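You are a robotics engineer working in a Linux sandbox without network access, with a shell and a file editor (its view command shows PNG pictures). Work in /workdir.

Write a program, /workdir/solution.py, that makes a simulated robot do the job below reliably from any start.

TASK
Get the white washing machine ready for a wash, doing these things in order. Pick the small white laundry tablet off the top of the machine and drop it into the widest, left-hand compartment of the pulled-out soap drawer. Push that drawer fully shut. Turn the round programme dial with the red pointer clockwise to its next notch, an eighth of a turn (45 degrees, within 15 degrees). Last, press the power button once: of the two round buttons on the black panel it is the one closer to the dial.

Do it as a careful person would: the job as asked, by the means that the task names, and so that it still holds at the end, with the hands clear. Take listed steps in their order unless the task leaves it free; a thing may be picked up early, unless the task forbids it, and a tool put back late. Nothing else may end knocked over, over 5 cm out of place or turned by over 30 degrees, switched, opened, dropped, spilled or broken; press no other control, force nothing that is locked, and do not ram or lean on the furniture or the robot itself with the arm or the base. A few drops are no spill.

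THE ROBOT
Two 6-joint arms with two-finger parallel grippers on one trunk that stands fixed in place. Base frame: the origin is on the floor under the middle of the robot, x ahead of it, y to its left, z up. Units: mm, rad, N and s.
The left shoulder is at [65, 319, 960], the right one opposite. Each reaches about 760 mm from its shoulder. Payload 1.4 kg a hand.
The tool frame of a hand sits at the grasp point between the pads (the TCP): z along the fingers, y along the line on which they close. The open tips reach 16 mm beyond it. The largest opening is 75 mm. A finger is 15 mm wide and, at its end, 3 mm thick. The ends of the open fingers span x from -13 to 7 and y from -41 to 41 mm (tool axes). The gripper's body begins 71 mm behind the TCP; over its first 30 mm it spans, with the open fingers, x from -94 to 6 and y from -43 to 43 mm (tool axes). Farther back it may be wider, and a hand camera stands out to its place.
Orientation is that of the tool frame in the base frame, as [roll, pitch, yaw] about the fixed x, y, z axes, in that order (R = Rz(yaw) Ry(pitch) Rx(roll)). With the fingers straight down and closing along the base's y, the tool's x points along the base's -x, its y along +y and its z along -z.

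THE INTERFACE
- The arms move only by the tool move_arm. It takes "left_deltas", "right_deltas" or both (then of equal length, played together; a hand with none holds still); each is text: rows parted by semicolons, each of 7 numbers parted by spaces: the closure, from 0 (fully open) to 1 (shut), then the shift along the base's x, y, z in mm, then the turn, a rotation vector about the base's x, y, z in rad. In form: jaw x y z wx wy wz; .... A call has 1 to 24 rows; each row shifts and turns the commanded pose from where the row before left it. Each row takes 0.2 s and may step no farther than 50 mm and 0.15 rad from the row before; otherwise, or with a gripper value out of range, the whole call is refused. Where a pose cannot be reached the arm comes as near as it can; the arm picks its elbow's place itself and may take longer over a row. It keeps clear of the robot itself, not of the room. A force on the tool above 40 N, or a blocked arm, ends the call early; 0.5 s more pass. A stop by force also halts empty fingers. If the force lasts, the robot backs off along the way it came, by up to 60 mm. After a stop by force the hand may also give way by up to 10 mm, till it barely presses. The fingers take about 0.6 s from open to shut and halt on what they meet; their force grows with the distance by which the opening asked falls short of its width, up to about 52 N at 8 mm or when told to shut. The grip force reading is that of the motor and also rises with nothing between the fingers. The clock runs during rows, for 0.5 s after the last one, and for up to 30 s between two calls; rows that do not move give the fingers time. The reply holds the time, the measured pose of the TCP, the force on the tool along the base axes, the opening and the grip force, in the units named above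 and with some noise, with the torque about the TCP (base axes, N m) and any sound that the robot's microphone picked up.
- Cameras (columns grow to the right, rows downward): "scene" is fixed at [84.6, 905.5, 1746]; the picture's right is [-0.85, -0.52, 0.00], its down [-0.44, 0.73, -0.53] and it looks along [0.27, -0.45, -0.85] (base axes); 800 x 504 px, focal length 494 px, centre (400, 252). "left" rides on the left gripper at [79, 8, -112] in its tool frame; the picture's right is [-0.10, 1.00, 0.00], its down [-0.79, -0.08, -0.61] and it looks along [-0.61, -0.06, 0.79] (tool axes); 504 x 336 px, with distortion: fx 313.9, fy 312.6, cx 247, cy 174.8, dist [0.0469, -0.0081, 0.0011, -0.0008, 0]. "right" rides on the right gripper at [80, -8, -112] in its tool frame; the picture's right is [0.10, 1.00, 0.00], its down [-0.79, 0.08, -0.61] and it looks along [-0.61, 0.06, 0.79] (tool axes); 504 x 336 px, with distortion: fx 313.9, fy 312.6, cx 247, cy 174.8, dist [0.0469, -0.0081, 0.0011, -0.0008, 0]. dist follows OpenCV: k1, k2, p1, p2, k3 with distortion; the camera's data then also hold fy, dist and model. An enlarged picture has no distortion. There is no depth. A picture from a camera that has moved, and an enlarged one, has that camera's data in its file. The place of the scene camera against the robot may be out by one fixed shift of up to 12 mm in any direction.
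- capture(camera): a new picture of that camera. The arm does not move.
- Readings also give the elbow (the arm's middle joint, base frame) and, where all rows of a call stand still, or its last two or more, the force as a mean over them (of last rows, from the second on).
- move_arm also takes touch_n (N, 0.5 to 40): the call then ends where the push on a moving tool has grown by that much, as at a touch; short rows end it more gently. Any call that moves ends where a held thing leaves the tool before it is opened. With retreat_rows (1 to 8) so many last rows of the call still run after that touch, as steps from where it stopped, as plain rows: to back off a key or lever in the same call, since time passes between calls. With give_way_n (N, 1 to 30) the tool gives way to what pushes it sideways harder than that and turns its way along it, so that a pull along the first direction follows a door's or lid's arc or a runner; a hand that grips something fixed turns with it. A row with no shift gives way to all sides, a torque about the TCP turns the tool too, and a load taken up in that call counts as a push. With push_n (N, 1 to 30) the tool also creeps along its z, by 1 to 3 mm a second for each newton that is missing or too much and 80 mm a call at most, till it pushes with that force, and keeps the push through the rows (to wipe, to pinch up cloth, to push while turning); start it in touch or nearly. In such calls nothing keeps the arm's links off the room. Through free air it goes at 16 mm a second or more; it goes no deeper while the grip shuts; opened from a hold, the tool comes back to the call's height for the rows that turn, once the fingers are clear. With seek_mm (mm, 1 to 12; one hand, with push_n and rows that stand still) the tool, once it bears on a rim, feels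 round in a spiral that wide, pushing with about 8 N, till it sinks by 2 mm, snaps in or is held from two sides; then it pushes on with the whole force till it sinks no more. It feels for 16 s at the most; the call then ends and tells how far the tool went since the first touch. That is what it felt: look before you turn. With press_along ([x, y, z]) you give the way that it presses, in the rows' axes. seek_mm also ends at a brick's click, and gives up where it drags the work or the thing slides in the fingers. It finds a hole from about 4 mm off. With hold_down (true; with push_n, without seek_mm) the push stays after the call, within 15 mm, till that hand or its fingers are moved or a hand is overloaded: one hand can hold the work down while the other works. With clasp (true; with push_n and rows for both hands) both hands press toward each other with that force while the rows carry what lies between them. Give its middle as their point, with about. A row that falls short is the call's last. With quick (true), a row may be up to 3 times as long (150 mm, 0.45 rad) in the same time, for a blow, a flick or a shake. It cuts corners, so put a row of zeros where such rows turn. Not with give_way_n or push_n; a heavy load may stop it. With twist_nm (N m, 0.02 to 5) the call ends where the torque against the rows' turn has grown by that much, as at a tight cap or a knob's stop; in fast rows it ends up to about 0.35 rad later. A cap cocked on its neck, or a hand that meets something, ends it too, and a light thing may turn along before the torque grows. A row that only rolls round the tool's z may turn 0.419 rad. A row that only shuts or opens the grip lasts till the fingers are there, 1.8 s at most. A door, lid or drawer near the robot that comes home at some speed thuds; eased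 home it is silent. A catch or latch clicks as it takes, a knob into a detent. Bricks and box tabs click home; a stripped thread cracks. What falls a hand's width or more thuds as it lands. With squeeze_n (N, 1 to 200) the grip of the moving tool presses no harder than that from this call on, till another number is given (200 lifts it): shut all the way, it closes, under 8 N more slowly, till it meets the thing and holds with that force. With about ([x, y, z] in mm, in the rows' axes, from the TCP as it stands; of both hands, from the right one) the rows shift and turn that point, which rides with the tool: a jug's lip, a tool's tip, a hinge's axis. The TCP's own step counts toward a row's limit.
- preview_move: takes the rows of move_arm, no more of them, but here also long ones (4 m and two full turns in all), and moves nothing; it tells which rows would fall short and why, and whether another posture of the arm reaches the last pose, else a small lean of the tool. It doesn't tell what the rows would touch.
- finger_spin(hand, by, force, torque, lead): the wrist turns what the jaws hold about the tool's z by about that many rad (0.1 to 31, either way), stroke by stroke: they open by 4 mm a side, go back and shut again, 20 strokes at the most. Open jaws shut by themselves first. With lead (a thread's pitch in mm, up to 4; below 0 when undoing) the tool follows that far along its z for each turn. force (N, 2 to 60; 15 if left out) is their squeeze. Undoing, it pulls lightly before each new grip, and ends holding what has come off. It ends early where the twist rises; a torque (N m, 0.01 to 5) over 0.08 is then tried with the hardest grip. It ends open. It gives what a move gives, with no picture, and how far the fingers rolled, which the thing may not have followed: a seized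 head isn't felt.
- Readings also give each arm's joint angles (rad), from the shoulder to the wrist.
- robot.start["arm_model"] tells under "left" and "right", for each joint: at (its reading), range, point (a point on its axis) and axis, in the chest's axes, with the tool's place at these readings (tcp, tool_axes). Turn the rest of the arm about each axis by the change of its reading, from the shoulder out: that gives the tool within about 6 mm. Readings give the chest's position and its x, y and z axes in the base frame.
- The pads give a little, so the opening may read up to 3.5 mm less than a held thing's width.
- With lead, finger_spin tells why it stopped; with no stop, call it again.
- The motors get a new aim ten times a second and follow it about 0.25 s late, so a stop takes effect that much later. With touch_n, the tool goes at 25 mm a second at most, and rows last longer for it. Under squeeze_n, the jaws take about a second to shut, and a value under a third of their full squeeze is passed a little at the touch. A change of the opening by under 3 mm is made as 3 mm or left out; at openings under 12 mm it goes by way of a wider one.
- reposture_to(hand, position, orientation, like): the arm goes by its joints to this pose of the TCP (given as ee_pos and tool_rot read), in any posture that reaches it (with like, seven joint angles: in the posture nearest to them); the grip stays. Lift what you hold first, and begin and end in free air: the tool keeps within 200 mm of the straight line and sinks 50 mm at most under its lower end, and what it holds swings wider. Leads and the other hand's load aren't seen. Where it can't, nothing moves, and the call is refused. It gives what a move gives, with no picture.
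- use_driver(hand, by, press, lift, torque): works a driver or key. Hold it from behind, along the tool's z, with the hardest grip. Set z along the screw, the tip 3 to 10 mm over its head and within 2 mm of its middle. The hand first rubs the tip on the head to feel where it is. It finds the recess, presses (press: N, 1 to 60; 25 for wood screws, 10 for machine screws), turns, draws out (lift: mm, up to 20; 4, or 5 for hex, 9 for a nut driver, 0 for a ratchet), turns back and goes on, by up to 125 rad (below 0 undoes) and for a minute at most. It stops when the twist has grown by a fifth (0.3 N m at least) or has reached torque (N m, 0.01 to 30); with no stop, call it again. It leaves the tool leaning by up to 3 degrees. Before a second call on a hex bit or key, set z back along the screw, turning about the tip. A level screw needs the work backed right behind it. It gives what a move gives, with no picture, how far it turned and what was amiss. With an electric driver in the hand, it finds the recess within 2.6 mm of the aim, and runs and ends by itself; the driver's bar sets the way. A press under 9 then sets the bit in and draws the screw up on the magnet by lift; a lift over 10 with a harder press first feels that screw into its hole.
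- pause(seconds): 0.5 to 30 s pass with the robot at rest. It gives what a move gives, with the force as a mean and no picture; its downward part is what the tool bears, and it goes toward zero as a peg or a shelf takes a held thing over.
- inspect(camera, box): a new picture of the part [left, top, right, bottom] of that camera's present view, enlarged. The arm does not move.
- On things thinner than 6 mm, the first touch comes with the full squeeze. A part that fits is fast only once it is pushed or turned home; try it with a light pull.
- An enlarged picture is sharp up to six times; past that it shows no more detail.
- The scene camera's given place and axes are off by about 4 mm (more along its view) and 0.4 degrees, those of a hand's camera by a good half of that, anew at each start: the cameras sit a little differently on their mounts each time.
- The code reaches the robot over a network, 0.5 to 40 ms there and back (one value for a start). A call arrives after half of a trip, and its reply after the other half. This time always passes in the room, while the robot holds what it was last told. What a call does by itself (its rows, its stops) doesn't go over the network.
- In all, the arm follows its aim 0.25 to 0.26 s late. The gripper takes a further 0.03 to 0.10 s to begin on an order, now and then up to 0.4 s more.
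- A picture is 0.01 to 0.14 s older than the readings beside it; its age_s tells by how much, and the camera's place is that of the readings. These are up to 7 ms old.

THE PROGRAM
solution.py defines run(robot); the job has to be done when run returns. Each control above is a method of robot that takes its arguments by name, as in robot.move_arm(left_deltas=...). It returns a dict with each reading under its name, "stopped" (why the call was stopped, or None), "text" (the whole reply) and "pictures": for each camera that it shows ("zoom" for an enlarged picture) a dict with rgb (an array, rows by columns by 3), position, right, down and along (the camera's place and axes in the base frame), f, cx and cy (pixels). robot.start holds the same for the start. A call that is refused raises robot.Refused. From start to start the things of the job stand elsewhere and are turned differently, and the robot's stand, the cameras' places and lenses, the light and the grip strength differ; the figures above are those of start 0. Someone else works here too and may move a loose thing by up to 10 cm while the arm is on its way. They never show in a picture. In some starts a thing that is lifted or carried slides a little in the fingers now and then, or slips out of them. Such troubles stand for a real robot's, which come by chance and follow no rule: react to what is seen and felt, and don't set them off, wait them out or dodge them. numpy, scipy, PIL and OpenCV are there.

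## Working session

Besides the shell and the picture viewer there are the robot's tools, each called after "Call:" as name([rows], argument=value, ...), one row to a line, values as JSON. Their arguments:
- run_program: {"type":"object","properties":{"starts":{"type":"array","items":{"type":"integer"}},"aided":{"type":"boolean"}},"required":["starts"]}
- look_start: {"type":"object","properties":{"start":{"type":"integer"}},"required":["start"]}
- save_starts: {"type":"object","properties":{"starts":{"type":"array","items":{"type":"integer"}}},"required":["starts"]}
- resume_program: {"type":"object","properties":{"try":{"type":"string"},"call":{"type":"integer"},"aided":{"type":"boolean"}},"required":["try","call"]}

Start 0 reads:
time: 0.0
left_ee_pos: [85.0, 553.6, 1022.3]
left_tool_rot: [3.138, -0.005, -3.138]
left_contact_force: [0.3, 0.9, -1.6]
left_wrist_torque: [0.01, 0.03, 0.02]
left_width: 75.1
left_finger_force: 0.0
left_joint angles: [-1.3, -0.026, 0.0, 1.686, 1.48, 1.578, -1.299]
left_elbow: [64.1, 313.2, 1224.0]
right_ee_pos: [397.5, -302.6, 884.4]
right_tool_rot: [-3.135, 0.002, -3.14]
right_contact_force: [-0.2, -0.6, 0.3]
right_wrist_torque: [0.01, 0.02, 0.0]
right_width: 75.1
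right_finger_force: 0.1
right_joint angles: [-0.003, 0.468, 0.0, 1.628, 1.044, 1.578, -0.005]
right_elbow: [199.0, -300.0, 1195.9]
chest position: [0.0, -0.0, 960.0]
chest axes: [[1.0, 0.0, 0.0], [0.0, 1.0, 0.0], [0.0, 0.0, 1.0]]
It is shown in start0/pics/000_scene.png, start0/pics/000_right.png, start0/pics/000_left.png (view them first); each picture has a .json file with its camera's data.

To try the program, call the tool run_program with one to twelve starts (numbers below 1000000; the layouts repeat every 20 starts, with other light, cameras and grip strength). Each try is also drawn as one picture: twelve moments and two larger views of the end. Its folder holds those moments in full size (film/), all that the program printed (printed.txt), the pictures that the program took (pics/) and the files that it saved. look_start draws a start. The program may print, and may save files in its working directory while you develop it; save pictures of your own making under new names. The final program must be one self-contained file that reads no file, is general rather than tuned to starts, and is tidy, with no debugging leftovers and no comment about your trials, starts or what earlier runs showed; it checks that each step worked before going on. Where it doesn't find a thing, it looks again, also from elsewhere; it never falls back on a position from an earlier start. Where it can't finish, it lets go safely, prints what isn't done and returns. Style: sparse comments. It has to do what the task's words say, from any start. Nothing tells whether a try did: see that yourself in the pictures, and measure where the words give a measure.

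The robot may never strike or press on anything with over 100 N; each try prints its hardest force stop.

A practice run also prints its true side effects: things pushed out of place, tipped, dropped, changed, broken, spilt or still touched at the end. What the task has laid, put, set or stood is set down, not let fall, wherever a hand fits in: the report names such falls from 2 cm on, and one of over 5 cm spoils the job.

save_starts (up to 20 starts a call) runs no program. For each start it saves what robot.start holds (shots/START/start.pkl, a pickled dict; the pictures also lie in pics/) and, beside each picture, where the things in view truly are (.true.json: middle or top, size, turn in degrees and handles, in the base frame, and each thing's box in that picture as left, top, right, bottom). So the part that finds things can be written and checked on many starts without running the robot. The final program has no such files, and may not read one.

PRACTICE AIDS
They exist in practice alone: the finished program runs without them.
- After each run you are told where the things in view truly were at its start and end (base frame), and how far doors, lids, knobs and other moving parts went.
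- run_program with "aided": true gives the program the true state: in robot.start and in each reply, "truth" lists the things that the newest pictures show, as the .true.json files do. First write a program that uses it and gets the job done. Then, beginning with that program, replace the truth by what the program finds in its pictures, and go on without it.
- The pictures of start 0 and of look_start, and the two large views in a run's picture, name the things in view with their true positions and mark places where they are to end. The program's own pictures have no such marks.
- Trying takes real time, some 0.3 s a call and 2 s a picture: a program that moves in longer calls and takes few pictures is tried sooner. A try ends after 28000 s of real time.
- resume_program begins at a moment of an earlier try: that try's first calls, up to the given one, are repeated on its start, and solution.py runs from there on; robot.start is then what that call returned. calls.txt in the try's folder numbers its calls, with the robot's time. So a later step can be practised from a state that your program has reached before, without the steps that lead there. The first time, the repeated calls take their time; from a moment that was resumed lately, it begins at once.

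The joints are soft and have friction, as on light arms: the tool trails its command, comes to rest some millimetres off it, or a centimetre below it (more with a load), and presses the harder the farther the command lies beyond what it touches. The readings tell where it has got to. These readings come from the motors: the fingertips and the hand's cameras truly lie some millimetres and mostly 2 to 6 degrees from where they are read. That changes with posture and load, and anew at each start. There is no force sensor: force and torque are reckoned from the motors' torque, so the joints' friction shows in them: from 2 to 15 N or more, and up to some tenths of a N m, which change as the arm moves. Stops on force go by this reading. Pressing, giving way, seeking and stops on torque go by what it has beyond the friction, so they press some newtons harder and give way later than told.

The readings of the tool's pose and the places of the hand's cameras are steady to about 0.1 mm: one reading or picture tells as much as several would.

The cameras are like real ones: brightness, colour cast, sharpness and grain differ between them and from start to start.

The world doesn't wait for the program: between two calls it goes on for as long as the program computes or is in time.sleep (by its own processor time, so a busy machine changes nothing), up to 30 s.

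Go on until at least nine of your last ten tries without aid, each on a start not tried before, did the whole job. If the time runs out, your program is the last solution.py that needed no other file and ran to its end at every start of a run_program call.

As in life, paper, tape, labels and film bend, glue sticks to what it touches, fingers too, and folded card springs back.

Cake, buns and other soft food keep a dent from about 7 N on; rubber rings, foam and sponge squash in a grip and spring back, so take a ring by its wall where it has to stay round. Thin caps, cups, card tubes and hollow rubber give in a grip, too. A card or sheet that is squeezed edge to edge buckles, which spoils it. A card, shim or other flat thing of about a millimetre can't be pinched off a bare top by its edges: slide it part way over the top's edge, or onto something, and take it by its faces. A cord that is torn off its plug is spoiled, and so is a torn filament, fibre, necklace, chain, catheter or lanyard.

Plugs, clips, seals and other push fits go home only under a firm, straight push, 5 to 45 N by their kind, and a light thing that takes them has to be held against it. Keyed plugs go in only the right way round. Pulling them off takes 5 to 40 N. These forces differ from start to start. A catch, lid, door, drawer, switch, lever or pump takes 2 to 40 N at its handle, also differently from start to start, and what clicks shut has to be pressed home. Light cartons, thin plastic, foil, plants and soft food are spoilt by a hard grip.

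```bash
cd /workdir; ls -laR . | head -50; cat start0/pics/*.json; nproc; python3 -V; python3 -c "import cv2, scipy, numpy; print(cv2.__version__, scipy.__version__, numpy.__version__)"; pip list 2>/dev/null
```

```text
.:
total 16
drwxr-xr-x  4 agent agent 4096 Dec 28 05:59 .
drwxr-xr-x 22 root  root  4096 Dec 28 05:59 ..
drwxr-xr-x  2 agent agent 4096 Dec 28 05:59 pics
drwxr-xr-x  3 agent agent 4096 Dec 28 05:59 start0

./pics:
total 8
drwxr-xr-x 2 agent agent 4096 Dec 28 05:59 .
drwxr-xr-x 4 agent agent 4096 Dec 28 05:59 ..

./start0:
total 12
drwxr-xr-x 3 agent agent 4096 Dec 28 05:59 .
drwxr-xr-x 4 agent agent 4096 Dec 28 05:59 ..
drwxr-xr-x 2 agent agent 4096 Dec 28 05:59 pics

./start0/pics:
total 1164
drwxr-xr-x 2 agent agent   4096 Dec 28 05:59 .
drwxr-xr-x 3 agent agent   4096 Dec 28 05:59 ..
-rw-r--r-- 1 agent agent    273 Jan  1  1970 000_left.json
-rw-r--r-- 1 agent agent 243921 Jan  1  1970 000_left.png
-rw-r--r-- 1 agent agent    276 Jan  1  1970 000_right.json
-rw-r--r-- 1 agent agent 222868 Jan  1  1970 000_right.png
-rw-r--r-- 1 agent agent    194 Jan  1  1970 000_scene.json
-rw-r--r-- 1 agent agent 697927 Jan  1  1970 000_scene.png
{"position": [5.9, 561.0, 1134.2], "right": [0.096, 0.9953, 0.0033], "down": [0.7903, -0.0782, 0.6078], "along": [0.6053, -0.0557, -0.7941], "f": 313.9, "cx": 247.0, "cy": 174.8, "fy": 312.6, "dist": [0.0469, -0.0081, 0.0011, -0.0008, 0], "model": "radial", "age_s": 0.035}{"position": [317.1, -309.4, 996.0], "right": [-0.0986, 0.9951, -0.0074], "down": [0.7848, 0.0824, 0.6143], "along": [0.6119, 0.0547, -0.7891], "f": 313.9, "cx": 247.0, "cy": 174.8, "fy": 312.6, "dist": [0.0469, -0.0081, 0.0011, -0.0008, 0], "model": "radial", "age_s": 0.024}{"position": [84.6, 905.5, 1746.0], "right": [-0.855, -0.5186, 0.0], "down": [-0.4407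, 0.7266, -0.5271], "along": [0.2734, -0.4507, -0.8498], "f": 493.5, "cx": 400.0, "cy": 252.0, "age_s": 0.04}2
Python 3.13.15
4.12.0 1.16.1 2.3.5
```

View /workdir/start0/pics/000_scene.png

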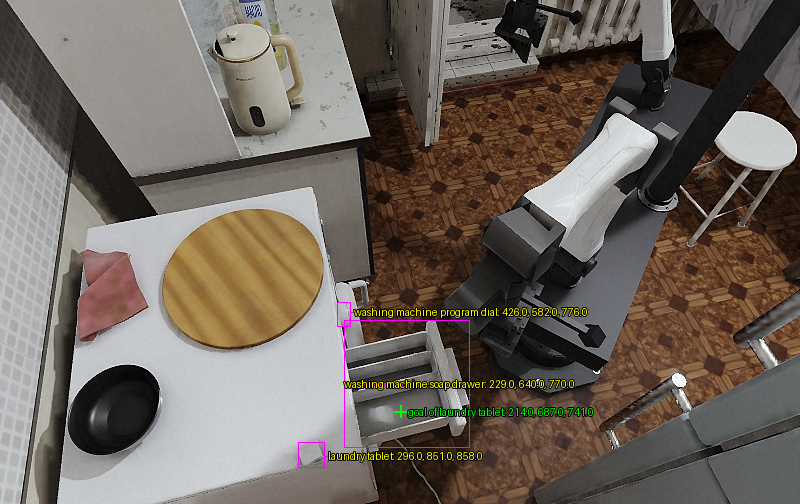

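View /workdir/start0/pics/000_right.png

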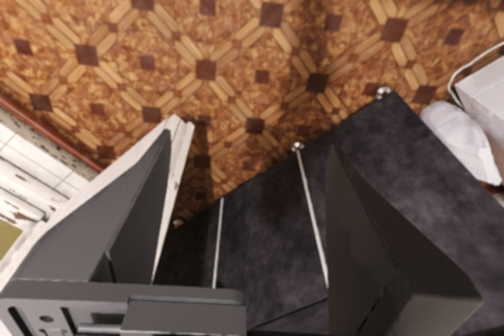

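View /workdir/start0/pics/000_left.png

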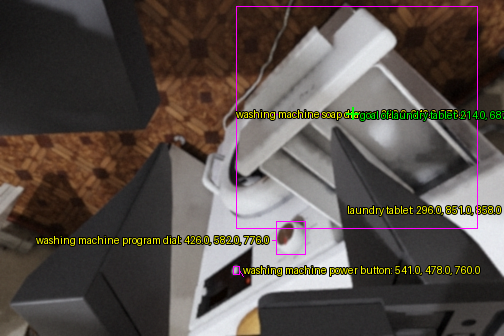

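Call:
save_starts(starts=[0,1,2,3,4,5,6,7,8,9,10,11,12,13,14,15,16,17,18,19])

```text
shots/0: start.pkl, pics/000_scene.true.json, pics/000_right.true.json, pics/000_left.true.json
shots/1: start.pkl, pics/000_scene.true.json, pics/000_right.true.json, pics/000_left.true.json
shots/2: start.pkl, pics/000_scene.true.json, pics/000_right.true.json, pics/000_left.true.json
shots/3: start.pkl, pics/000_scene.true.json, pics/000_right.true.json, pics/000_left.true.json
shots/4: start.pkl, pics/000_scene.true.json, pics/000_right.true.json, pics/000_left.true.json
shots/5: start.pkl, pics/000_scene.true.json, pics/000_right.true.json, pics/000_left.true.json
shots/6: start.pkl, pics/000_scene.true.json, pics/000_right.true.json, pics/000_left.true.json
shots/7: start.pkl, pics/000_scene.true.json, pics/000_right.true.json, pics/000_left.true.json
shots/8: start.pkl, pics/000_scene.true.json, pics/000_right.true.json, pics/000_left.true.json
shots/9: start.pkl, pics/000_scene.true.json, pics/000_right.true.json, pics/000_left.true.json
shots/10: start.pkl, pics/000_scene.true.json, pics/000_right.true.json, pics/000_left.true.json
shots/11: start.pkl, pics/000_scene.true.json, pics/000_right.true.json, pics/000_left.true.json
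shots/12: start.pkl, pics/000_scene.true.json, pics/000_right.true.json, pics/000_left.true.json
shots/13: start.pkl, pics/000_scene.true.json, pics/000_right.true.json, pics/000_left.true.json
shots/14: start.pkl, pics/000_scene.true.json, pics/000_right.true.json, pics/000_left.true.json
shots/15: start.pkl, pics/000_scene.true.json, pics/000_right.true.json, pics/000_left.true.json
shots/16: start.pkl, pics/000_scene.true.json, pics/000_right.true.json, pics/000_left.true.json
shots/17: start.pkl, pics/000_scene.true.json, pics/000_right.true.json, pics/000_left.true.json
shots/18: start.pkl, pics/000_scene.true.json, pics/000_right.true.json, pics/000_left.true.json
shots/19: start.pkl, pics/000_scene.true.json, pics/000_right.true.json, pics/000_left.true.json
```

```bash
cd /workdir; ls -R shots/0; cat shots/0/pics/*.true.json; python3 -c "
import pickle
d=pickle.load(open('shots/0/start.pkl','rb'))
import pprint
for k,v in d.items():
    if k=='pictures':
        for c,p in v.items(): print(c,{a:(b if a!='rgb' else b.shape) for a,b in p.items()})
    else:
        print(k); pprint.pprint(v,width=200)
"
```

```text
shots/0:
pics
start.pkl

shots/0/pics:
000_left.json
000_left.png
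000_left.true.json
000_right.json
000_right.png
000_right.true.json
000_scene.json
000_scene.png
000_scene.true.json
{"time_s": 0.0, "things": [{"name": "laundry tablet", "centre": [296.0, 851.0, 858.0], "size": [36.0, 26.0, 16.0], "yaw": 60.0, "tilt": 0, "foot_top_z": [850.0, 866.0], "box": [513, 207, 520, 219]}, {"name": "washing machine soap drawer inside", "top": [214.0, 687.0, 741.0], "size": [80.0, 150.0], "yaw": -45.0}, {"name": "washing machine soap drawer", "centre": [229.0, 640.0, 770.0], "handles": [[151.0, 569.0, 751.0]], "moves": "slides", "axis": [-0.71, -0.71, 0.0], "now": 190.0, "shut_open": [0.0, 200.0], "box": [236, 6, 477, 228]}, {"name": "washing machine program dial", "centre": [426.0, 582.0, 776.0], "handles": [[425.0, 580.0, 776.0]], "moves": "turns", "axis": [0.71, 0.71, 0.0], "pivot": [433.0, 589.0, 776.0], "now": 0.0, "shut_open": [0.0, 315.0], "box": [276, 221, 305, 254]}, {"name": "washing machine power button", "centre": [541.0, 478.0, 760.0], "handles": [[540.0, 477.0, 760.0]], "moves": "slides", "axis": [0.71, 0.71, 0.0], "now": -0.0, "shut_open": [0.0, 2.0], "box": [233, 266, 239, 274]}]}{"time_s": 0.0, "things": [{"name": "laundry tablet", "centre": [296.0, 851.0, 858.0], "size": [36.0, 26.0, 16.0], "yaw": 60.0, "tilt": 0, "foot_top_z": [850.0, 866.0]}, {"name": "washing machine soap drawer inside", "top": [214.0, 687.0, 741.0], "size": [80.0, 150.0], "yaw": -45.0}, {"name": "washing machine soap drawer", "centre": [229.0, 640.0, 770.0], "handles": [[151.0, 569.0, 751.0]], "moves": "slides", "axis": [-0.71, -0.71, 0.0], "now": 190.0, "shut_open": [0.0, 200.0]}, {"name": "washing machine program dial", "centre": [426.0, 582.0, 776.0], "handles": [[425.0, 580.0, 776.0]], "moves": "turns", "axis": [0.71, 0.71, 0.0], "pivot": [433.0, 589.0, 776.0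], "now": 0.0, "shut_open": [0.0, 315.0]}, {"name": "washing machine power button", "centre": [541.0, 478.0, 760.0], "handles": [[540.0, 477.0, 760.0]], "moves": "slides", "axis": [0.71, 0.71, 0.0], "now": -0.0, "shut_open": [0.0, 2.0]}]}{"time_s": 0.0, "things": [{"name": "laundry tablet", "centre": [296.0, 851.0, 858.0], "size": [36.0, 26.0, 16.0], "yaw": 60.0, "tilt": 0, "foot_top_z": [850.0, 866.0], "box": [298, 442, 324, 467]}, {"name": "washing machine soap drawer inside", "top": [214.0, 687.0, 741.0], "size": [80.0, 150.0], "yaw": -45.0}, {"name": "washing machine soap drawer", "centre": [229.0, 640.0, 770.0], "handles": [[151.0, 569.0, 751.0]], "moves": "slides", "axis": [-0.71, -0.71, 0.0], "now": 190.0, "shut_open": [0.0, 200.0], "box": [344, 320, 469, 447]}, {"name": "washing machine program dial", "centre": [426.0, 582.0, 776.0], "handles": [[425.0, 580.0, 776.0]], "moves": "turns", "axis": [0.71, 0.71, 0.0], "pivot": [433.0, 589.0, 776.0], "now": 0.0, "shut_open": [0.0, 315.0], "box": [337, 302, 350, 326]}, {"name": "washing machine power button", "centre": [541.0, 478.0, 760.0], "handles": [[540.0, 477.0, 760.0]], "moves": "slides", "axis": [0.71, 0.71, 0.0], "now": -0.0, "shut_open": [0.0, 2.0]}]}stopped
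None
text
('time: 0.0\n'
 'left_ee_pos: [85.0, 553.6, 1022.3]\n'
 'left_tool_rot: [3.138, -0.005, -3.138]\n'
 'left_contact_force: [0.3, 0.9, -1.6]\n'
 'left_wrist_torque: [0.01, 0.03, 0.02]\n'
 'left_width: 75.1\n'
 'left_finger_force: 0.0\n'
 'left_joint angles: [-1.3, -0.026, 0.0, 1.686, 1.48, 1.578, -1.299]\n'
 'left_elbow: [64.1, 313.2, 1224.0]\n'
 'right_ee_pos: [397.5, -302.6, 884.4]\n'
 'right_tool_rot: [-3.135, 0.002, -3.14]\n'
 'right_contact_force: [-0.2, -0.6, 0.3]\n'
 'right_wrist_torque: [0.01, 0.02, 0.0]\n'
 'right_width: 75.1\n'
 'right_finger_force: 0.1\n'
 'right_joint angles: [-0.003, 0.468, 0.0, 1.628, 1.044, 1.578, -0.005]\n'
 'right_elbow: [199.0, -300.0, 1195.9]\n'
 'chest position: [0.0, -0.0, 960.0]\n'
 'chest axes: [[1.0, 0.0, 0.0], [0.0, 1.0, 0.0], [0.0, 0.0, 1.0]]')
time
0.0
left_ee_pos
[85.0, 553.6, 1022.3]
left_tool_rot
[3.138, -0.005, -3.138]
left_contact_force
[0.3, 0.9, -1.6]
left_wrist_torque
[0.01, 0.03, 0.02]
left_width
75.1
left_finger_force
0.0
left_joint angles
[-1.3, -0.026, 0.0, 1.686, 1.48, 1.578, -1.299]
left_elbow
[64.1, 313.2, 1224.0]
right_ee_pos
[397.5, -302.6, 884.4]
right_tool_rot
[-3.135, 0.002, -3.14]
right_contact_force
[-0.2, -0.6, 0.3]
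right_wrist_torque
[0.01, 0.02, 0.0]
right_width
75.1
right_finger_force
0.1
right_joint angles
[-0.003, 0.468, 0.0, 1.628, 1.044, 1.578, -0.005]
right_elbow
[199.0, -300.0, 1195.9]
chest position
[0.0, -0.0, 960.0]
chest axes
[[1.0, 0.0, 0.0], [0.0, 1.0, 0.0], [0.0, 0.0, 1.0]]
scene {'position': array([  84.6,  905.5, 1746. ]), 'right': array([-0.855 , -0.5186,  0.    ]), 'down': array([-0.4407,  0.7266, -0.5271]), 'along': array([ 0.2734, -0.4507, -0.8498]), 'f': 493.5, 'cx': 400.0, 'cy': 252.0, 'age_s': 0.04, 'rgb': (504, 800, 3)}
right {'position': array([ 317.1, -309.4,  996. ]), 'right': array([-0.0986,  0.9951, -0.0074]), 'down': array([0.7848, 0.0824, 0.6143]), 'along': array([ 0.6119,  0.0547, -0.7891]), 'f': 313.9, 'cx': 247.0, 'cy': 174.8, 'fy': 312.6, 'dist': array([ 0.0469, -0.0081,  0.0011, -0.0008,  0.    ]), 'model': 'radial', 'age_s': 0.024, 'rgb': (336, 504, 3)}
left {'position': array([   5.9,  561. , 1134.2]), 'right': array([0.096 , 0.9953, 0.0033]), 'down': array([ 0.7903, -0.0782,  0.6078]), 'along': array([ 0.6053, -0.0557, -0.7941]), 'f': 313.9, 'cx': 247.0, 'cy': 174.8, 'fy': 312.6, 'dist': array([ 0.0469, -0.0081,  0.0011, -0.0008,  0.    ]), 'model': 'radial', 'age_s': 0.035, 'rgb': (336, 504, 3)}
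arm_model
{'left': {'at': [-1.30097, -0.02618, 0.0, 1.68512, 1.48039, 1.5776, -1.29783],
          'axis': [[0.0, 0.0, -1.0], [-0.9638, 0.2665, 0.0], [0.0, 0.0, 0.0], [-0.9638, 0.2665, 0.0], [-0.9638, 0.2665, 0.0], [0.2665, 0.9638, 0.0022], [0.0059, -0.0039, 1.0]],
          'point': [[60.0, 300.0, -40.9], [65.4, 319.3, 0.0], [65.4, 319.3, 0.0], [63.5, 312.6, 263.9], [130.0, 552.9, 302.1], [140.5, 591.2, 228.2], [129.8, 553.2, 192.8]],
          'range': [[-2.58309, 3.01942], [-1.53589, 2.05949], [0.0, 0.0], [0.03491, 3.05433], [-1.53589, 1.53589], [0.03491, 3.10669], [-2.05949, 2.05949]],
          'slides': [False, False, False, False, False, False, False],
          'tcp': [85.0, 553.6, 62.1],
          'tool_axes': [[-1.0, -0.0033, 0.0059], [-0.0032, 1.0, 0.0039], [-0.0059, 0.0039, -1.0]]},
 'right': {'at': [-0.00349, 0.46792, 0.0, 1.62822, 1.04301, 1.57778, -0.00593],
           'axis': [[0.0, 0.0, 1.0], [0.0035, 1.0, 0.0], [0.0, 0.0, 0.0], [0.0035, 1.0, 0.0], [0.0035, 1.0, 0.0], [-1.0, 0.0035, -0.0023], [0.0023, -0.0069, -1.0]],
           'point': [[60.0, -300.0, -40.9], [80.0, -300.0, 0.0], [80.0, -300.0, 0.0], [199.1, -300.5, 235.6], [441.1, -301.3, 164.6], [480.8, -301.5, 90.7], [441.4, -301.6, 55.3]],
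           'range': [[-2.58309, 3.01942], [-1.53589, 2.05949], [0.0, 0.0], [0.03491, 3.05433], [-1.53589, 1.53589], [0.03491, 3.10669], [-2.05949, 2.05949]],
           'slides': [False, False, False, False, False, False, False],
           'tcp': [397.7, -302.6, -75.8],
           'tool_axes': [[-1.0, -0.0025, -0.0023], [-0.0025, 1.0, -0.0069], [0.0023, -0.0069, -1.0]]}}
```

```bash
cd /workdir; python3 -c "
import pickle,json,numpy as np
from PIL import Image
for s in range(20):
    d=pickle.load(open(f'shots/{s}/start.pkl','rb'))
    t=json.load(open(f'shots/{s}/pics/000_scene.true.json'))['things']
    T={x['name'].replace('washing machine ',''):x for x in t}
    print(s,d['left_ee_pos'],d['right_ee_pos'],'cam',d['pictures']['scene']['position'],d['pictures']['scene']['along'],d['pictures']['scene']['f'], d['chest position'])
    for k,x in T.items(): print('    ',k,{a:b for a,b in x.items() if a not in('name','moves','shut_open')})
for name,cols in (('scene',4),):
  for part in range(2):
    ims=[pickle.load(open(f'shots/{s}/start.pkl','rb'))['pictures'][name]['rgb'] for s in range(part*10,part*10+10)]
    ims+= [ims[0]*0]*2
    M=np.vstack([np.hstack(ims[i*3:i*3+3]) for i in range(4)])
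    Image.fromarray(M).save(f'/tmp/m_{name}{part}.png')
ims=[pickle.load(open(f'shots/{s}/start.pkl','rb'))['pictures']['left']['rgb'] for s in range(20)]
Image.fromarray(np.vstack([np.hstack(ims[i*4:i*4+4]) for i in range(5)])).save('/tmp/m_left.png')
"
```

```text
0 [85.0, 553.6, 1022.3] [397.5, -302.6, 884.4] cam [  84.6  905.5 1746. ] [ 0.2734 -0.4507 -0.8498] 493.5 [0.0, -0.0, 960.0]
     laundry tablet {'centre': [296.0, 851.0, 858.0], 'size': [36.0, 26.0, 16.0], 'yaw': 60.0, 'tilt': 0, 'foot_top_z': [850.0, 866.0], 'box': [298, 442, 324, 467]}
     soap drawer inside {'top': [214.0, 687.0, 741.0], 'size': [80.0, 150.0], 'yaw': -45.0}
     soap drawer {'centre': [229.0, 640.0, 770.0], 'handles': [[151.0, 569.0, 751.0]], 'axis': [-0.71, -0.71, 0.0], 'now': 190.0, 'box': [344, 320, 469, 447]}
     program dial {'centre': [426.0, 582.0, 776.0], 'handles': [[425.0, 580.0, 776.0]], 'axis': [0.71, 0.71, 0.0], 'pivot': [433.0, 589.0, 776.0], 'now': 0.0, 'box': [337, 302, 350, 326]}
     power button {'centre': [541.0, 478.0, 760.0], 'handles': [[540.0, 477.0, 760.0]], 'axis': [0.71, 0.71, 0.0], 'now': -0.0}
1 [310.7, 242.1, 1022.3] [396.3, -300.0, 884.2] cam [ 730.5  794.5 1379.7] [-0.2078 -0.7487 -0.6295] 692.4 [-0.1, 0.1, 960.1]
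     laundry tablet {'centre': [746.0, 380.0, 858.0], 'size': [36.0, 26.0, 16.0], 'yaw': -43.0, 'tilt': 0, 'foot_top_z': [850.0, 866.0], 'box': [230, 392, 277, 434]}
     soap drawer inside {'top': [637.0, 334.0, 741.0], 'size': [80.0, 150.0], 'yaw': -90.0}
     soap drawer {'centre': [614.0, 291.0, 770.0], 'handles': [[509.0, 295.0, 751.0]], 'axis': [-1.0, 0.0, 0.0], 'now': 190.0, 'box': [261, 274, 479, 480]}
     program dial {'centre': [713.0, 110.0, 776.0], 'handles': [[711.0, 110.0, 776.0]], 'axis': [1.0, 0.0, 0.0], 'pivot': [723.0, 110.0, 776.0], 'now': 0.0, 'box': [255, 266, 276, 306]}
     kettle switch {'centre': [722.0, -501.0, 837.0], 'handles': [[712.0, -503.0, 841.0]], 'axis': [0.17, -0.98, 0.0], 'pivot': [748.0, -497.0, 838.0], 'now': -0.0, 'box': [207, 51, 230, 61]}
     electric kettle {'centre': [787.0, -490.0, 931.0], 'size': [200.0, 143.0, 222.0], 'yaw': -170.0, 'tilt': 0, 'foot_top_z': [820.0, 1042.0], 'handles': [[707.0, -504.0, 950.0]], 'box': [112, 0, 229, 90]}
2 [299.7, 244.1, 1034.2] [268.7, -285.6, 1021.8] cam [ 726.9  192.3 1651.5] [-0.2661 -0.5064 -0.8202] 692.4 [0.2, 0.1, 960.0]
     laundry tablet {'centre': [683.0, -308.0, 858.0], 'size': [36.0, 26.0, 16.0], 'yaw': -42.0, 'tilt': 0, 'foot_top_z': [850.0, 866.0], 'box': [245, 297, 277, 323]}
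     soap drawer inside {'top': [652.0, -178.0, 741.0], 'size': [80.0, 150.0], 'yaw': -135.0}
     soap drawer {'centre': [604.0, -193.0, 770.0], 'handles': [[533.0, -116.0, 751.0]], 'axis': [-0.71, 0.71, 0.0], 'now': 190.0, 'box': [242, 293, 442, 485]}
     program dial {'centre': [546.0, -391.0, 776.0], 'handles': [[545.0, -389.0, 776.0]], 'axis': [0.71, -0.71, 0.0], 'pivot': [554.0, -398.0, 776.0], 'now': 0.0, 'box': [323, 241, 346, 276]}
     power button {'centre': [443.0, -506.0, 760.0], 'handles': [[441.0, -505.0, 760.0]], 'axis': [0.71, -0.71, 0.0], 'now': -0.0, 'box': [360, 185, 365, 195]}
     fridge freezer door {'centre': [322.0, 418.0, 1238.0], 'handles': [[431.0, 198.0, 1254.0]], 'axis': [0.0, 0.0, -1.0], 'pivot': [125.0, 603.0, 1238.0], 'now': 0.0, 'box': [774, 481, 800, 504]}
     start button {'centre': [368.0, -580.0, 760.0], 'handles': [[367.0, -579.0, 760.0]], 'axis': [0.71, -0.71, 0.0], 'now': -0.0, 'box': [380, 142, 385, 151]}
3 [84.8, 557.7, 1021.3] [396.7, -302.1, 884.8] cam [ 124.3  845.7 1717. ] [ 0.2645 -0.4604 -0.8474] 514.8 [-0.1, 0.2, 960.0]
     laundry tablet {'centre': [337.0, 770.0, 858.0], 'size': [36.0, 26.0, 16.0], 'yaw': -54.0, 'tilt': 0, 'foot_top_z': [850.0, 866.0], 'box': [297, 429, 315, 455]}
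     soap drawer inside {'top': [214.0, 616.0, 741.0], 'size': [80.0, 150.0], 'yaw': -45.0}
     soap drawer {'centre': [229.0, 569.0, 770.0], 'handles': [[151.0, 498.0, 751.0]], 'axis': [-0.71, -0.71, 0.0], 'now': 190.0, 'box': [353, 314, 489, 451]}
     program dial {'centre': [426.0, 511.0, 776.0], 'handles': [[425.0, 510.0, 776.0]], 'axis': [0.71, 0.71, 0.0], 'pivot': [433.0, 518.0, 776.0], 'now': 0.0, 'box': [343, 297, 358, 324]}
     power button {'centre': [541.0, 407.0, 760.0], 'handles': [[540.0, 406.0, 760.0]], 'axis': [0.71, 0.71, 0.0], 'now': -0.0}
4 [299.8, 246.3, 1034.5] [301.1, -417.5, 1022.1] cam [ 756.7  332.4 1578.1] [-0.2709 -0.6323 -0.7258] 692.4 [0.1, 0.1, 959.9]
     laundry tablet {'centre': [748.0, -355.0, 858.0], 'size': [36.0, 26.0, 16.0], 'yaw': 136.0, 'tilt': 0, 'foot_top_z': [850.0, 866.0], 'box': [200, 260, 232, 286]}
     soap drawer inside {'top': [616.0, -143.0, 741.0], 'size': [80.0, 150.0], 'yaw': -135.0}
     soap drawer {'centre': [569.0, -158.0, 770.0], 'handles': [[498.0, -81.0, 751.0]], 'axis': [-0.71, 0.71, 0.0], 'now': 190.0, 'box': [277, 286, 480, 481]}
     program dial {'centre': [511.0, -355.0, 776.0], 'handles': [[510.0, -354.0, 776.0]], 'axis': [0.71, -0.71, 0.0], 'pivot': [518.0, -363.0, 776.0], 'now': 0.0, 'box': [366, 245, 389, 279]}
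     power button {'centre': [407.0, -471.0, 760.0], 'handles': [[406.0, -470.0, 760.0]], 'axis': [0.71, -0.71, 0.0], 'now': -0.0, 'box': [407, 200, 412, 210]}
     fridge freezer door {'centre': [286.0, 454.0, 1238.0], 'handles': [[396.0, 233.0, 1254.0]], 'axis': [0.0, 0.0, -1.0], 'pivot': [90.0, 639.0, 1238.0], 'now': 0.0, 'box': [764, 464, 800, 504]}
     start button {'centre': [333.0, -545.0, 760.0], 'handles': [[332.0, -544.0, 760.0]], 'axis': [0.71, -0.71, 0.0], 'now': -0.0, 'box': [428, 164, 433, 173]}
     round wooden board {'centre': [569.0, -554.0, 858.0], 'size': [326.0, 326.0, 16.0], 'yaw': -105.0, 'tilt': 0, 'foot_top_z': [850.0, 866.0], 'box': [195, 95, 398, 230]}
5 [277.9, 187.4, 1021.8] [397.2, -300.0, 884.5] cam [ 644.7  699.5 1447.9] [-0.09   -0.6709 -0.736 ] 656.0 [-0.0, -0.1, 960.1]
     laundry tablet {'centre': [753.0, 270.0, 858.0], 'size': [36.0, 26.0, 16.0], 'yaw': 167.0, 'tilt': 0, 'foot_top_z': [850.0, 866.0], 'box': [222, 319, 261, 347]}
     soap drawer inside {'top': [637.0, 334.0, 741.0], 'size': [80.0, 150.0], 'yaw': -90.0}
     soap drawer {'centre': [614.0, 291.0, 770.0], 'handles': [[509.0, 295.0, 751.0]], 'axis': [-1.0, 0.0, 0.0], 'now': 190.0, 'box': [270, 277, 473, 472]}
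     program dial {'centre': [713.0, 110.0, 776.0], 'handles': [[711.0, 110.0, 776.0]], 'axis': [1.0, 0.0, 0.0], 'pivot': [723.0, 110.0, 776.0], 'now': 0.0, 'box': [276, 249, 296, 288]}
     power button {'centre': [721.0, -45.0, 760.0], 'handles': [[719.0, -45.0, 760.0]], 'axis': [1.0, 0.0, 0.0], 'now': -0.0, 'box': [278, 193, 282, 204]}
     start button {'centre': [721.0, -150.0, 760.0], 'handles': [[719.0, -150.0, 760.0]], 'axis': [1.0, 0.0, 0.0], 'now': -0.0}
     kettle switch {'centre': [722.0, -501.0, 837.0], 'handles': [[712.0, -503.0, 841.0]], 'axis': [0.17, -0.98, 0.0], 'pivot': [748.0, -497.0, 838.0], 'now': -0.0, 'box': [260, 0, 282, 10]}
     electric kettle {'centre': [787.0, -490.0, 931.0], 'size': [200.0, 143.0, 222.0], 'yaw': -170.0, 'tilt': 0, 'foot_top_z': [820.0, 1042.0], 'handles': [[707.0, -504.0, 950.0]], 'box': [177, 0, 262, 41]}
6 [278.4, 279.4, 1021.9] [396.3, -302.1, 884.4] cam [ 539.9  659.2 1658.3] [ 0.0153 -0.4746 -0.8801] 664.1 [0.0, -0.1, 960.0]
     laundry tablet {'centre': [748.0, 442.0, 858.0], 'size': [36.0, 26.0, 16.0], 'yaw': -13.0, 'tilt': 0, 'foot_top_z': [850.0, 866.0], 'box': [218, 399, 254, 428]}
     soap drawer inside {'top': [537.0, 435.0, 741.0], 'size': [80.0, 150.0], 'yaw': -90.0}
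     soap drawer {'centre': [514.0, 391.0, 770.0], 'handles': [[409.0, 395.0, 751.0]], 'axis': [-1.0, 0.0, 0.0], 'now': 190.0, 'box': [336, 316, 508, 490]}
     program dial {'centre': [613.0, 210.0, 776.0], 'handles': [[611.0, 210.0, 776.0]], 'axis': [1.0, 0.0, 0.0], 'pivot': [623.0, 210.0, 776.0], 'now': 0.0, 'box': [355, 258, 371, 293]}
     electric kettle {'centre': [687.0, -390.0, 931.0], 'size': [200.0, 143.0, 222.0], 'yaw': -170.0, 'tilt': 0, 'foot_top_z': [820.0, 1042.0], 'handles': [[607.0, -404.0, 950.0]], 'box': [309, 0, 340, 3]}
     start button {'centre': [621.0, -50.0, 760.0], 'handles': [[619.0, -50.0, 760.0]], 'axis': [1.0, 0.0, 0.0], 'now': -0.0}
     cooking oil bottle {'centre': [679.0, -606.0, 974.0], 'size': [110.0, 110.0, 308.0], 'yaw': 178.0, 'tilt': 0, 'foot_top_z': [820.0, 1128.0]}
7 [303.5, 251.2, 1021.6] [398.0, -300.7, 884.7] cam [ 688.9  665.8 1626.9] [-0.1575 -0.5132 -0.8437] 603.0 [0.0, 0.1, 960.0]
     laundry tablet {'centre': [778.0, 429.0, 858.0], 'size': [36.0, 26.0, 16.0], 'yaw': -77.0, 'tilt': 0, 'foot_top_z': [850.0, 866.0], 'box': [267, 429, 297, 465]}
     soap drawer inside {'top': [587.0, 384.0, 741.0], 'size': [80.0, 150.0], 'yaw': -90.0}
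     soap drawer {'centre': [564.0, 341.0, 770.0], 'handles': [[459.0, 345.0, 751.0]], 'axis': [-1.0, 0.0, 0.0], 'now': 190.0, 'box': [334, 276, 504, 447]}
     program dial {'centre': [663.0, 160.0, 776.0], 'handles': [[661.0, 160.0, 776.0]], 'axis': [1.0, 0.0, 0.0], 'pivot': [673.0, 160.0, 776.0], 'now': 0.0, 'box': [320, 262, 339, 294]}
     power button {'centre': [671.0, 5.0, 760.0], 'handles': [[669.0, 5.0, 760.0]], 'axis': [1.0, 0.0, 0.0], 'now': -0.0}
     kettle switch {'centre': [672.0, -451.0, 837.0], 'handles': [[662.0, -453.0, 841.0]], 'axis': [0.17, -0.98, 0.0], 'pivot': [698.0, -447.0, 838.0], 'now': -0.0, 'box': [243, 11, 263, 23]}
     electric kettle {'centre': [737.0, -440.0, 931.0], 'size': [200.0, 143.0, 222.0], 'yaw': -170.0, 'tilt': 0, 'foot_top_z': [820.0, 1042.0], 'handles': [[657.0, -454.0, 950.0]], 'box': [159, 0, 259, 61]}
8 [292.2, 263.5, 1021.6] [397.7, -297.8, 884.5] cam [ 457.3  579.4 1661.7] [ 0.1096 -0.4227 -0.8996] 692.4 [-0.1, 0.2, 959.9]
     laundry tablet {'centre': [691.0, 402.0, 858.0], 'size': [36.0, 26.0, 16.0], 'yaw': 71.0, 'tilt': 0, 'foot_top_z': [850.0, 866.0], 'box': [240, 357, 276, 394]}
     soap drawer inside {'top': [587.0, 384.0, 741.0], 'size': [80.0, 150.0], 'yaw': -90.0}
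     soap drawer {'centre': [564.0, 341.0, 770.0], 'handles': [[459.0, 345.0, 751.0]], 'axis': [-1.0, 0.0, 0.0], 'now': 190.0, 'box': [264, 281, 467, 477]}
     program dial {'centre': [663.0, 160.0, 776.0], 'handles': [[661.0, 160.0, 776.0]], 'axis': [1.0, 0.0, 0.0], 'pivot': [673.0, 160.0, 776.0], 'now': 0.0, 'box': [333, 217, 356, 254]}
     power button {'centre': [671.0, 5.0, 760.0], 'handles': [[669.0, 5.0, 760.0]], 'axis': [1.0, 0.0, 0.0], 'now': -0.0, 'box': [367, 148, 372, 159]}
     start button {'centre': [671.0, -100.0, 760.0], 'handles': [[669.0, -100.0, 760.0]], 'axis': [1.0, 0.0, 0.0], 'now': -0.0, 'box': [384, 96, 389, 106]}
9 [245.5, 308.3, 1021.7] [397.8, -302.1, 884.6] cam [ 657.   641.7 1664.3] [-0.1694 -0.4578 -0.8727] 593.5 [0.1, -0.1, 960.1]
     laundry tablet {'centre': [751.0, 440.0, 858.0], 'size': [36.0, 26.0, 16.0], 'yaw': -84.0, 'tilt': 0, 'foot_top_z': [850.0, 866.0], 'box': [264, 428, 293, 463]}
     soap drawer inside {'top': [537.0, 435.0, 741.0], 'size': [80.0, 150.0], 'yaw': -90.0}
     soap drawer {'centre': [514.0, 391.0, 770.0], 'handles': [[409.0, 395.0, 751.0]], 'axis': [-1.0, 0.0, 0.0], 'now': 190.0, 'box': [343, 284, 513, 455]}
     program dial {'centre': [613.0, 210.0, 776.0], 'handles': [[611.0, 210.0, 776.0]], 'axis': [1.0, 0.0, 0.0], 'pivot': [623.0, 210.0, 776.0], 'now': 0.0, 'box': [323, 274, 343, 306]}
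     kettle switch {'centre': [622.0, -401.0, 837.0], 'handles': [[612.0, -403.0, 841.0]], 'axis': [0.17, -0.98, 0.0], 'pivot': [648.0, -397.0, 838.0], 'now': -0.0, 'box': [225, 14, 246, 28]}
     electric kettle {'centre': [687.0, -390.0, 931.0], 'size': [200.0, 143.0, 222.0], 'yaw': -170.0, 'tilt': 0, 'foot_top_z': [820.0, 1042.0], 'handles': [[607.0, -404.0, 950.0]], 'box': [135, 0, 242, 69]}
     cooking oil bottle {'centre': [679.0, -606.0, 974.0], 'size': [110.0, 110.0, 308.0], 'yaw': 178.0, 'tilt': 0, 'foot_top_z': [820.0, 1128.0]}
10 [303.0, 251.7, 1021.9] [397.2, -298.1, 884.4] cam [ 170.3 1023.8 1583. ] [ 0.3713 -0.7168 -0.5903] 692.4 [0.1, 0.0, 960.1]
     laundry tablet {'centre': [741.0, 332.0, 858.0], 'size': [36.0, 26.0, 16.0], 'yaw': 146.0, 'tilt': 0, 'foot_top_z': [850.0, 866.0], 'box': [273, 284, 295, 306]}
     soap drawer {'centre': [564.0, 341.0, 770.0], 'handles': [[459.0, 345.0, 751.0]], 'axis': [-1.0, 0.0, 0.0], 'now': 190.0, 'box': [278, 299, 450, 455]}
     program dial {'centre': [663.0, 160.0, 776.0], 'handles': [[661.0, 160.0, 776.0]], 'axis': [1.0, 0.0, 0.0], 'pivot': [673.0, 160.0, 776.0], 'now': 0.0, 'box': [365, 274, 387, 303]}
     power button {'centre': [671.0, 5.0, 760.0], 'handles': [[669.0, 5.0, 760.0]], 'axis': [1.0, 0.0, 0.0], 'now': -0.0}
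     electric kettle {'centre': [737.0, -440.0, 931.0], 'size': [200.0, 143.0, 222.0], 'yaw': -170.0, 'tilt': 0, 'foot_top_z': [820.0, 1042.0], 'handles': [[657.0, -454.0, 950.0]], 'box': [426, 34, 511, 143]}
     kettle lid {'centre': [762.0, -436.0, 1046.0], 'handles': [[779.0, -433.0, 1069.0]], 'axis': [0.17, -0.98, 0.0], 'pivot': [700.0, -446.0, 1046.0], 'now': -0.0, 'box': [436, 26, 491, 51]}
11 [157.6, 537.3, 1020.8] [399.3, -301.3, 883.9] cam [-121.   937.3 1478.1] [ 0.5192 -0.5228 -0.6761] 648.0 [-0.1, 0.2, 960.1]
     laundry tablet {'centre': [390.0, 734.0, 858.0], 'size': [36.0, 26.0, 16.0], 'yaw': 108.0, 'tilt': 0, 'foot_top_z': [850.0, 866.0], 'box': [199, 333, 234, 367]}
     soap drawer inside {'top': [214.0, 616.0, 741.0], 'size': [80.0, 150.0], 'yaw': -45.0}
     soap drawer {'centre': [229.0, 569.0, 770.0], 'handles': [[151.0, 498.0, 751.0]], 'axis': [-0.71, -0.71, 0.0], 'now': 190.0, 'box': [307, 306, 494, 484]}
     program dial {'centre': [426.0, 511.0, 776.0], 'handles': [[425.0, 510.0, 776.0]], 'axis': [0.71, 0.71, 0.0], 'pivot': [433.0, 518.0, 776.0], 'now': 0.0, 'box': [333, 271, 348, 306]}
     power button {'centre': [541.0, 407.0, 760.0], 'handles': [[540.0, 406.0, 760.0]], 'axis': [0.71, 0.71, 0.0], 'now': -0.0}
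12 [303.8, 251.5, 1022.1] [262.4, -66.7, 1021.8] cam [ 725.6  688.8 1523. ] [-0.1941 -0.6224 -0.7582] 685.1 [-0.0, -0.2, 959.9]
     laundry tablet {'centre': [766.0, 344.0, 858.0], 'size': [36.0, 26.0, 16.0], 'yaw': 94.0, 'tilt': 0, 'foot_top_z': [850.0, 866.0], 'box': [240, 420, 273, 462]}
     soap drawer inside {'top': [637.0, 334.0, 741.0], 'size': [80.0, 150.0], 'yaw': -90.0}
     soap drawer {'centre': [614.0, 290.0, 770.0], 'handles': [[509.0, 295.0, 751.0]], 'axis': [-1.0, 0.0, 0.0], 'now': 190.0, 'box': [277, 295, 486, 504]}
     program dial {'centre': [713.0, 110.0, 776.0], 'handles': [[711.0, 110.0, 776.0]], 'axis': [1.0, 0.0, 0.0], 'pivot': [723.0, 110.0, 776.0], 'now': 0.0, 'box': [265, 282, 287, 322]}
     power button {'centre': [721.0, -45.0, 760.0], 'handles': [[719.0, -45.0, 760.0]], 'axis': [1.0, 0.0, 0.0], 'now': -0.0}
13 [304.6, 250.9, 1022.0] [394.3, -299.4, 884.3] cam [ 729.3  829.4 1894.3] [-0.1402 -0.5484 -0.8244] 692.4 [0.0, 0.2, 960.0]
     laundry tablet {'centre': [772.0, 378.0, 858.0], 'size': [36.0, 26.0, 16.0], 'yaw': 107.0, 'tilt': 0, 'foot_top_z': [850.0, 866.0], 'box': [297, 380, 321, 407]}
     soap drawer inside {'top': [637.0, 334.0, 741.0], 'size': [80.0, 150.0], 'yaw': -90.0}
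     soap drawer {'centre': [614.0, 291.0, 770.0], 'handles': [[509.0, 295.0, 751.0]], 'axis': [-1.0, 0.0, 0.0], 'now': 190.0, 'box': [321, 278, 459, 415]}
     program dial {'centre': [713.0, 110.0, 776.0], 'handles': [[711.0, 110.0, 776.0]], 'axis': [1.0, 0.0, 0.0], 'pivot': [723.0, 110.0, 776.0], 'now': 0.0, 'box': [312, 263, 327, 290]}
     start button {'centre': [721.0, -150.0, 760.0], 'handles': [[719.0, -150.0, 760.0]], 'axis': [1.0, 0.0, 0.0], 'now': -0.0}
     kettle switch {'centre': [722.0, -501.0, 837.0], 'handles': [[712.0, -503.0, 841.0]], 'axis': [0.17, -0.98, 0.0], 'pivot': [748.0, -497.0, 838.0], 'now': -0.0, 'box': [255, 42, 273, 53]}
     electric kettle {'centre': [787.0, -490.0, 931.0], 'size': [200.0, 143.0, 222.0], 'yaw': -170.0, 'tilt': 0, 'foot_top_z': [820.0, 1042.0], 'handles': [[707.0, -504.0, 950.0]], 'box': [174, 0, 273, 85]}
14 [158.2, 536.9, 1020.0] [397.2, -302.3, 884.4] cam [ 896.   -64.3 1747. ] [-0.5358  0.4725 -0.6998] 692.4 [0.2, 0.0, 959.9]
     laundry tablet {'centre': [354.0, 783.0, 858.0], 'size': [36.0, 26.0, 16.0], 'yaw': 92.0, 'tilt': 0, 'foot_top_z': [850.0, 866.0], 'box': [536, 217, 558, 237]}
     soap drawer inside {'top': [179.0, 652.0, 741.0], 'size': [80.0, 150.0], 'yaw': -45.0}
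     soap drawer {'centre': [193.0, 604.0, 770.0], 'handles': [[116.0, 533.0, 751.0]], 'axis': [-0.71, -0.71, 0.0], 'now': 190.0, 'box': [363, 201, 479, 309]}
     program dial {'centre': [391.0, 546.0, 776.0], 'handles': [[389.0, 545.0, 776.0]], 'axis': [0.71, 0.71, 0.0], 'pivot': [398.0, 554.0, 776.0], 'now': 0.0, 'box': [463, 316, 476, 345]}
     power button {'centre': [506.0, 442.0, 760.0], 'handles': [[505.0, 441.0, 760.0]], 'axis': [0.71, 0.71, 0.0], 'now': -0.0}
15 [308.9, 245.1, 1022.1] [261.3, -80.2, 1022.3] cam [ 529.6  893.1 1787.1] [ 0.0492 -0.6441 -0.7634] 692.4 [0.0, 0.0, 960.0]
     laundry tablet {'centre': [752.0, 285.0, 858.0], 'size': [36.0, 26.0, 16.0], 'yaw': -77.0, 'tilt': 0, 'foot_top_z': [850.0, 866.0], 'box': [279, 313, 297, 337]}
     soap drawer inside {'top': [637.0, 284.0, 741.0], 'size': [80.0, 150.0], 'yaw': -90.0}
     soap drawer {'centre': [614.0, 240.0, 770.0], 'handles': [[509.0, 245.0, 751.0]], 'axis': [-1.0, 0.0, 0.0], 'now': 190.0, 'box': [299, 275, 439, 407]}
     program dial {'centre': [713.0, 60.0, 776.0], 'handles': [[711.0, 60.0, 776.0]], 'axis': [1.0, 0.0, 0.0], 'pivot': [723.0, 60.0, 776.0], 'now': 0.0, 'box': [327, 239, 341, 266]}
     power button {'centre': [721.0, -95.0, 760.0], 'handles': [[719.0, -95.0, 760.0]], 'axis': [1.0, 0.0, 0.0], 'now': -0.0}
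16 [305.5, 300.0, 1022.6] [296.2, -260.2, 1022.3] cam [1003.8  249.9 1487.1] [-0.6083 -0.3712 -0.7016] 586.8 [0.0, -0.1, 959.8]
     laundry tablet {'centre': [775.0, -252.0, 858.0], 'size': [36.0, 26.0, 16.0], 'yaw': -122.0, 'tilt': 0, 'foot_top_z': [850.0, 866.0], 'box': [144, 333, 172, 366]}
     soap drawer {'centre': [640.0, -87.0, 770.0], 'handles': [[569.0, -10.0, 751.0]], 'axis': [-0.71, 0.71, 0.0], 'now': 190.0, 'box': [239, 283, 413, 453]}
     program dial {'centre': [582.0, -285.0, 776.0], 'handles': [[580.0, -283.0, 776.0]], 'axis': [0.71, -0.71, 0.0], 'pivot': [589.0, -292.0, 776.0], 'now': 0.0, 'box': [242, 270, 260, 302]}
     fridge freezer door {'centre': [357.0, 524.0, 1238.0], 'handles': [[467.0, 304.0, 1254.0]], 'axis': [0.0, 0.0, -1.0], 'pivot': [161.0, 709.0, 1238.0], 'now': 0.0, 'box': [701, 73, 800, 362]}
     start button {'centre': [404.0, -474.0, 760.0], 'handles': [[402.0, -473.0, 760.0]], 'axis': [0.71, -0.71, 0.0], 'now': -0.0}
     round wooden board {'centre': [640.0, -483.0, 858.0], 'size': [326.0, 326.0, 16.0], 'yaw': -105.0, 'tilt': 0, 'foot_top_z': [850.0, 866.0], 'box': [4, 160, 227, 309]}
17 [281.7, 181.6, 1022.5] [398.7, -299.8, 884.4] cam [ 546.   577.7 1621.7] [ 0.0606 -0.4859 -0.8719] 692.4 [-0.0, 0.0, 960.1]
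     laundry tablet {'centre': [750.0, 330.0, 858.0], 'size': [36.0, 26.0, 16.0], 'yaw': 19.0, 'tilt': 0, 'foot_top_z': [850.0, 866.0], 'box': [236, 346, 270, 374]}
     soap drawer inside {'top': [637.0, 334.0, 741.0], 'size': [80.0, 150.0], 'yaw': -90.0}
     soap drawer {'centre': [614.0, 291.0, 770.0], 'handles': [[509.0, 295.0, 751.0]], 'axis': [-1.0, 0.0, 0.0], 'now': 190.0, 'box': [266, 283, 461, 468]}
     program dial {'centre': [713.0, 110.0, 776.0], 'handles': [[711.0, 110.0, 776.0]], 'axis': [1.0, 0.0, 0.0], 'pivot': [723.0, 110.0, 776.0], 'now': 0.0, 'box': [315, 219, 335, 255]}
     power button {'centre': [721.0, -45.0, 760.0], 'handles': [[719.0, -45.0, 760.0]], 'axis': [1.0, 0.0, 0.0], 'now': -0.0, 'box': [337, 151, 341, 162]}
     start button {'centre': [721.0, -150.0, 760.0], 'handles': [[719.0, -150.0, 760.0]], 'axis': [1.0, 0.0, 0.0], 'now': -0.0, 'box': [348, 99, 352, 110]}
18 [300.9, 256.3, 1022.3] [398.2, -301.8, 884.5] cam [ 512.4  674.  1542.1] [ 0.1233 -0.5919 -0.7965] 692.4 [-0.0, -0.2, 960.1]
     laundry tablet {'centre': [766.0, 341.0, 858.0], 'size': [36.0, 26.0, 16.0], 'yaw': 180.0, 'tilt': 0, 'foot_top_z': [850.0, 866.0], 'box': [215, 333, 254, 363]}
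     soap drawer inside {'top': [637.0, 334.0, 741.0], 'size': [80.0, 150.0], 'yaw': -90.0}
     soap drawer {'centre': [614.0, 291.0, 770.0], 'handles': [[509.0, 295.0, 751.0]], 'axis': [-1.0, 0.0, 0.0], 'now': 190.0, 'box': [258, 277, 473, 480]}
     program dial {'centre': [713.0, 110.0, 776.0], 'handles': [[711.0, 110.0, 776.0]], 'axis': [1.0, 0.0, 0.0], 'pivot': [723.0, 110.0, 776.0], 'now': 0.0, 'box': [328, 221, 351, 258]}
     power button {'centre': [721.0, -45.0, 760.0], 'handles': [[719.0, -45.0, 760.0]], 'axis': [1.0, 0.0, 0.0], 'now': -0.0, 'box': [358, 163, 363, 173]}
     start button {'centre': [721.0, -150.0, 760.0], 'handles': [[719.0, -150.0, 760.0]], 'axis': [1.0, 0.0, 0.0], 'now': -0.0, 'box': [374, 117, 378, 127]}
     kettle switch {'centre': [722.0, -501.0, 837.0], 'handles': [[712.0, -503.0, 841.0]], 'axis': [0.17, -0.98, 0.0], 'pivot': [748.0, -497.0, 838.0], 'now': -0.0}
19 [282.3, 179.5, 1022.3] [266.0, -63.4, 1022.8] cam [ 661.   847.4 1850.2] [-0.0614 -0.58   -0.8123] 692.4 [-0.1, 0.1, 959.9]
     laundry tablet {'centre': [788.0, 304.0, 858.0], 'size': [36.0, 26.0, 16.0], 'yaw': 118.0, 'tilt': 0, 'foot_top_z': [850.0, 866.0], 'box': [269, 334, 293, 361]}
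     soap drawer inside {'top': [637.0, 334.0, 741.0], 'size': [80.0, 150.0], 'yaw': -90.0}
     soap drawer {'centre': [614.0, 290.0, 770.0], 'handles': [[509.0, 295.0, 751.0]], 'axis': [-1.0, 0.0, 0.0], 'now': 190.0, 'box': [320, 287, 455, 419]}
     program dial {'centre': [713.0, 110.0, 776.0], 'handles': [[711.0, 110.0, 776.0]], 'axis': [1.0, 0.0, 0.0], 'pivot': [723.0, 110.0, 776.0], 'now': 0.0, 'box': [321, 259, 334, 287]}
     power button {'centre': [721.0, -45.0, 760.0], 'handles': [[719.0, -45.0, 760.0]], 'axis': [1.0, 0.0, 0.0], 'now': -0.0}
```

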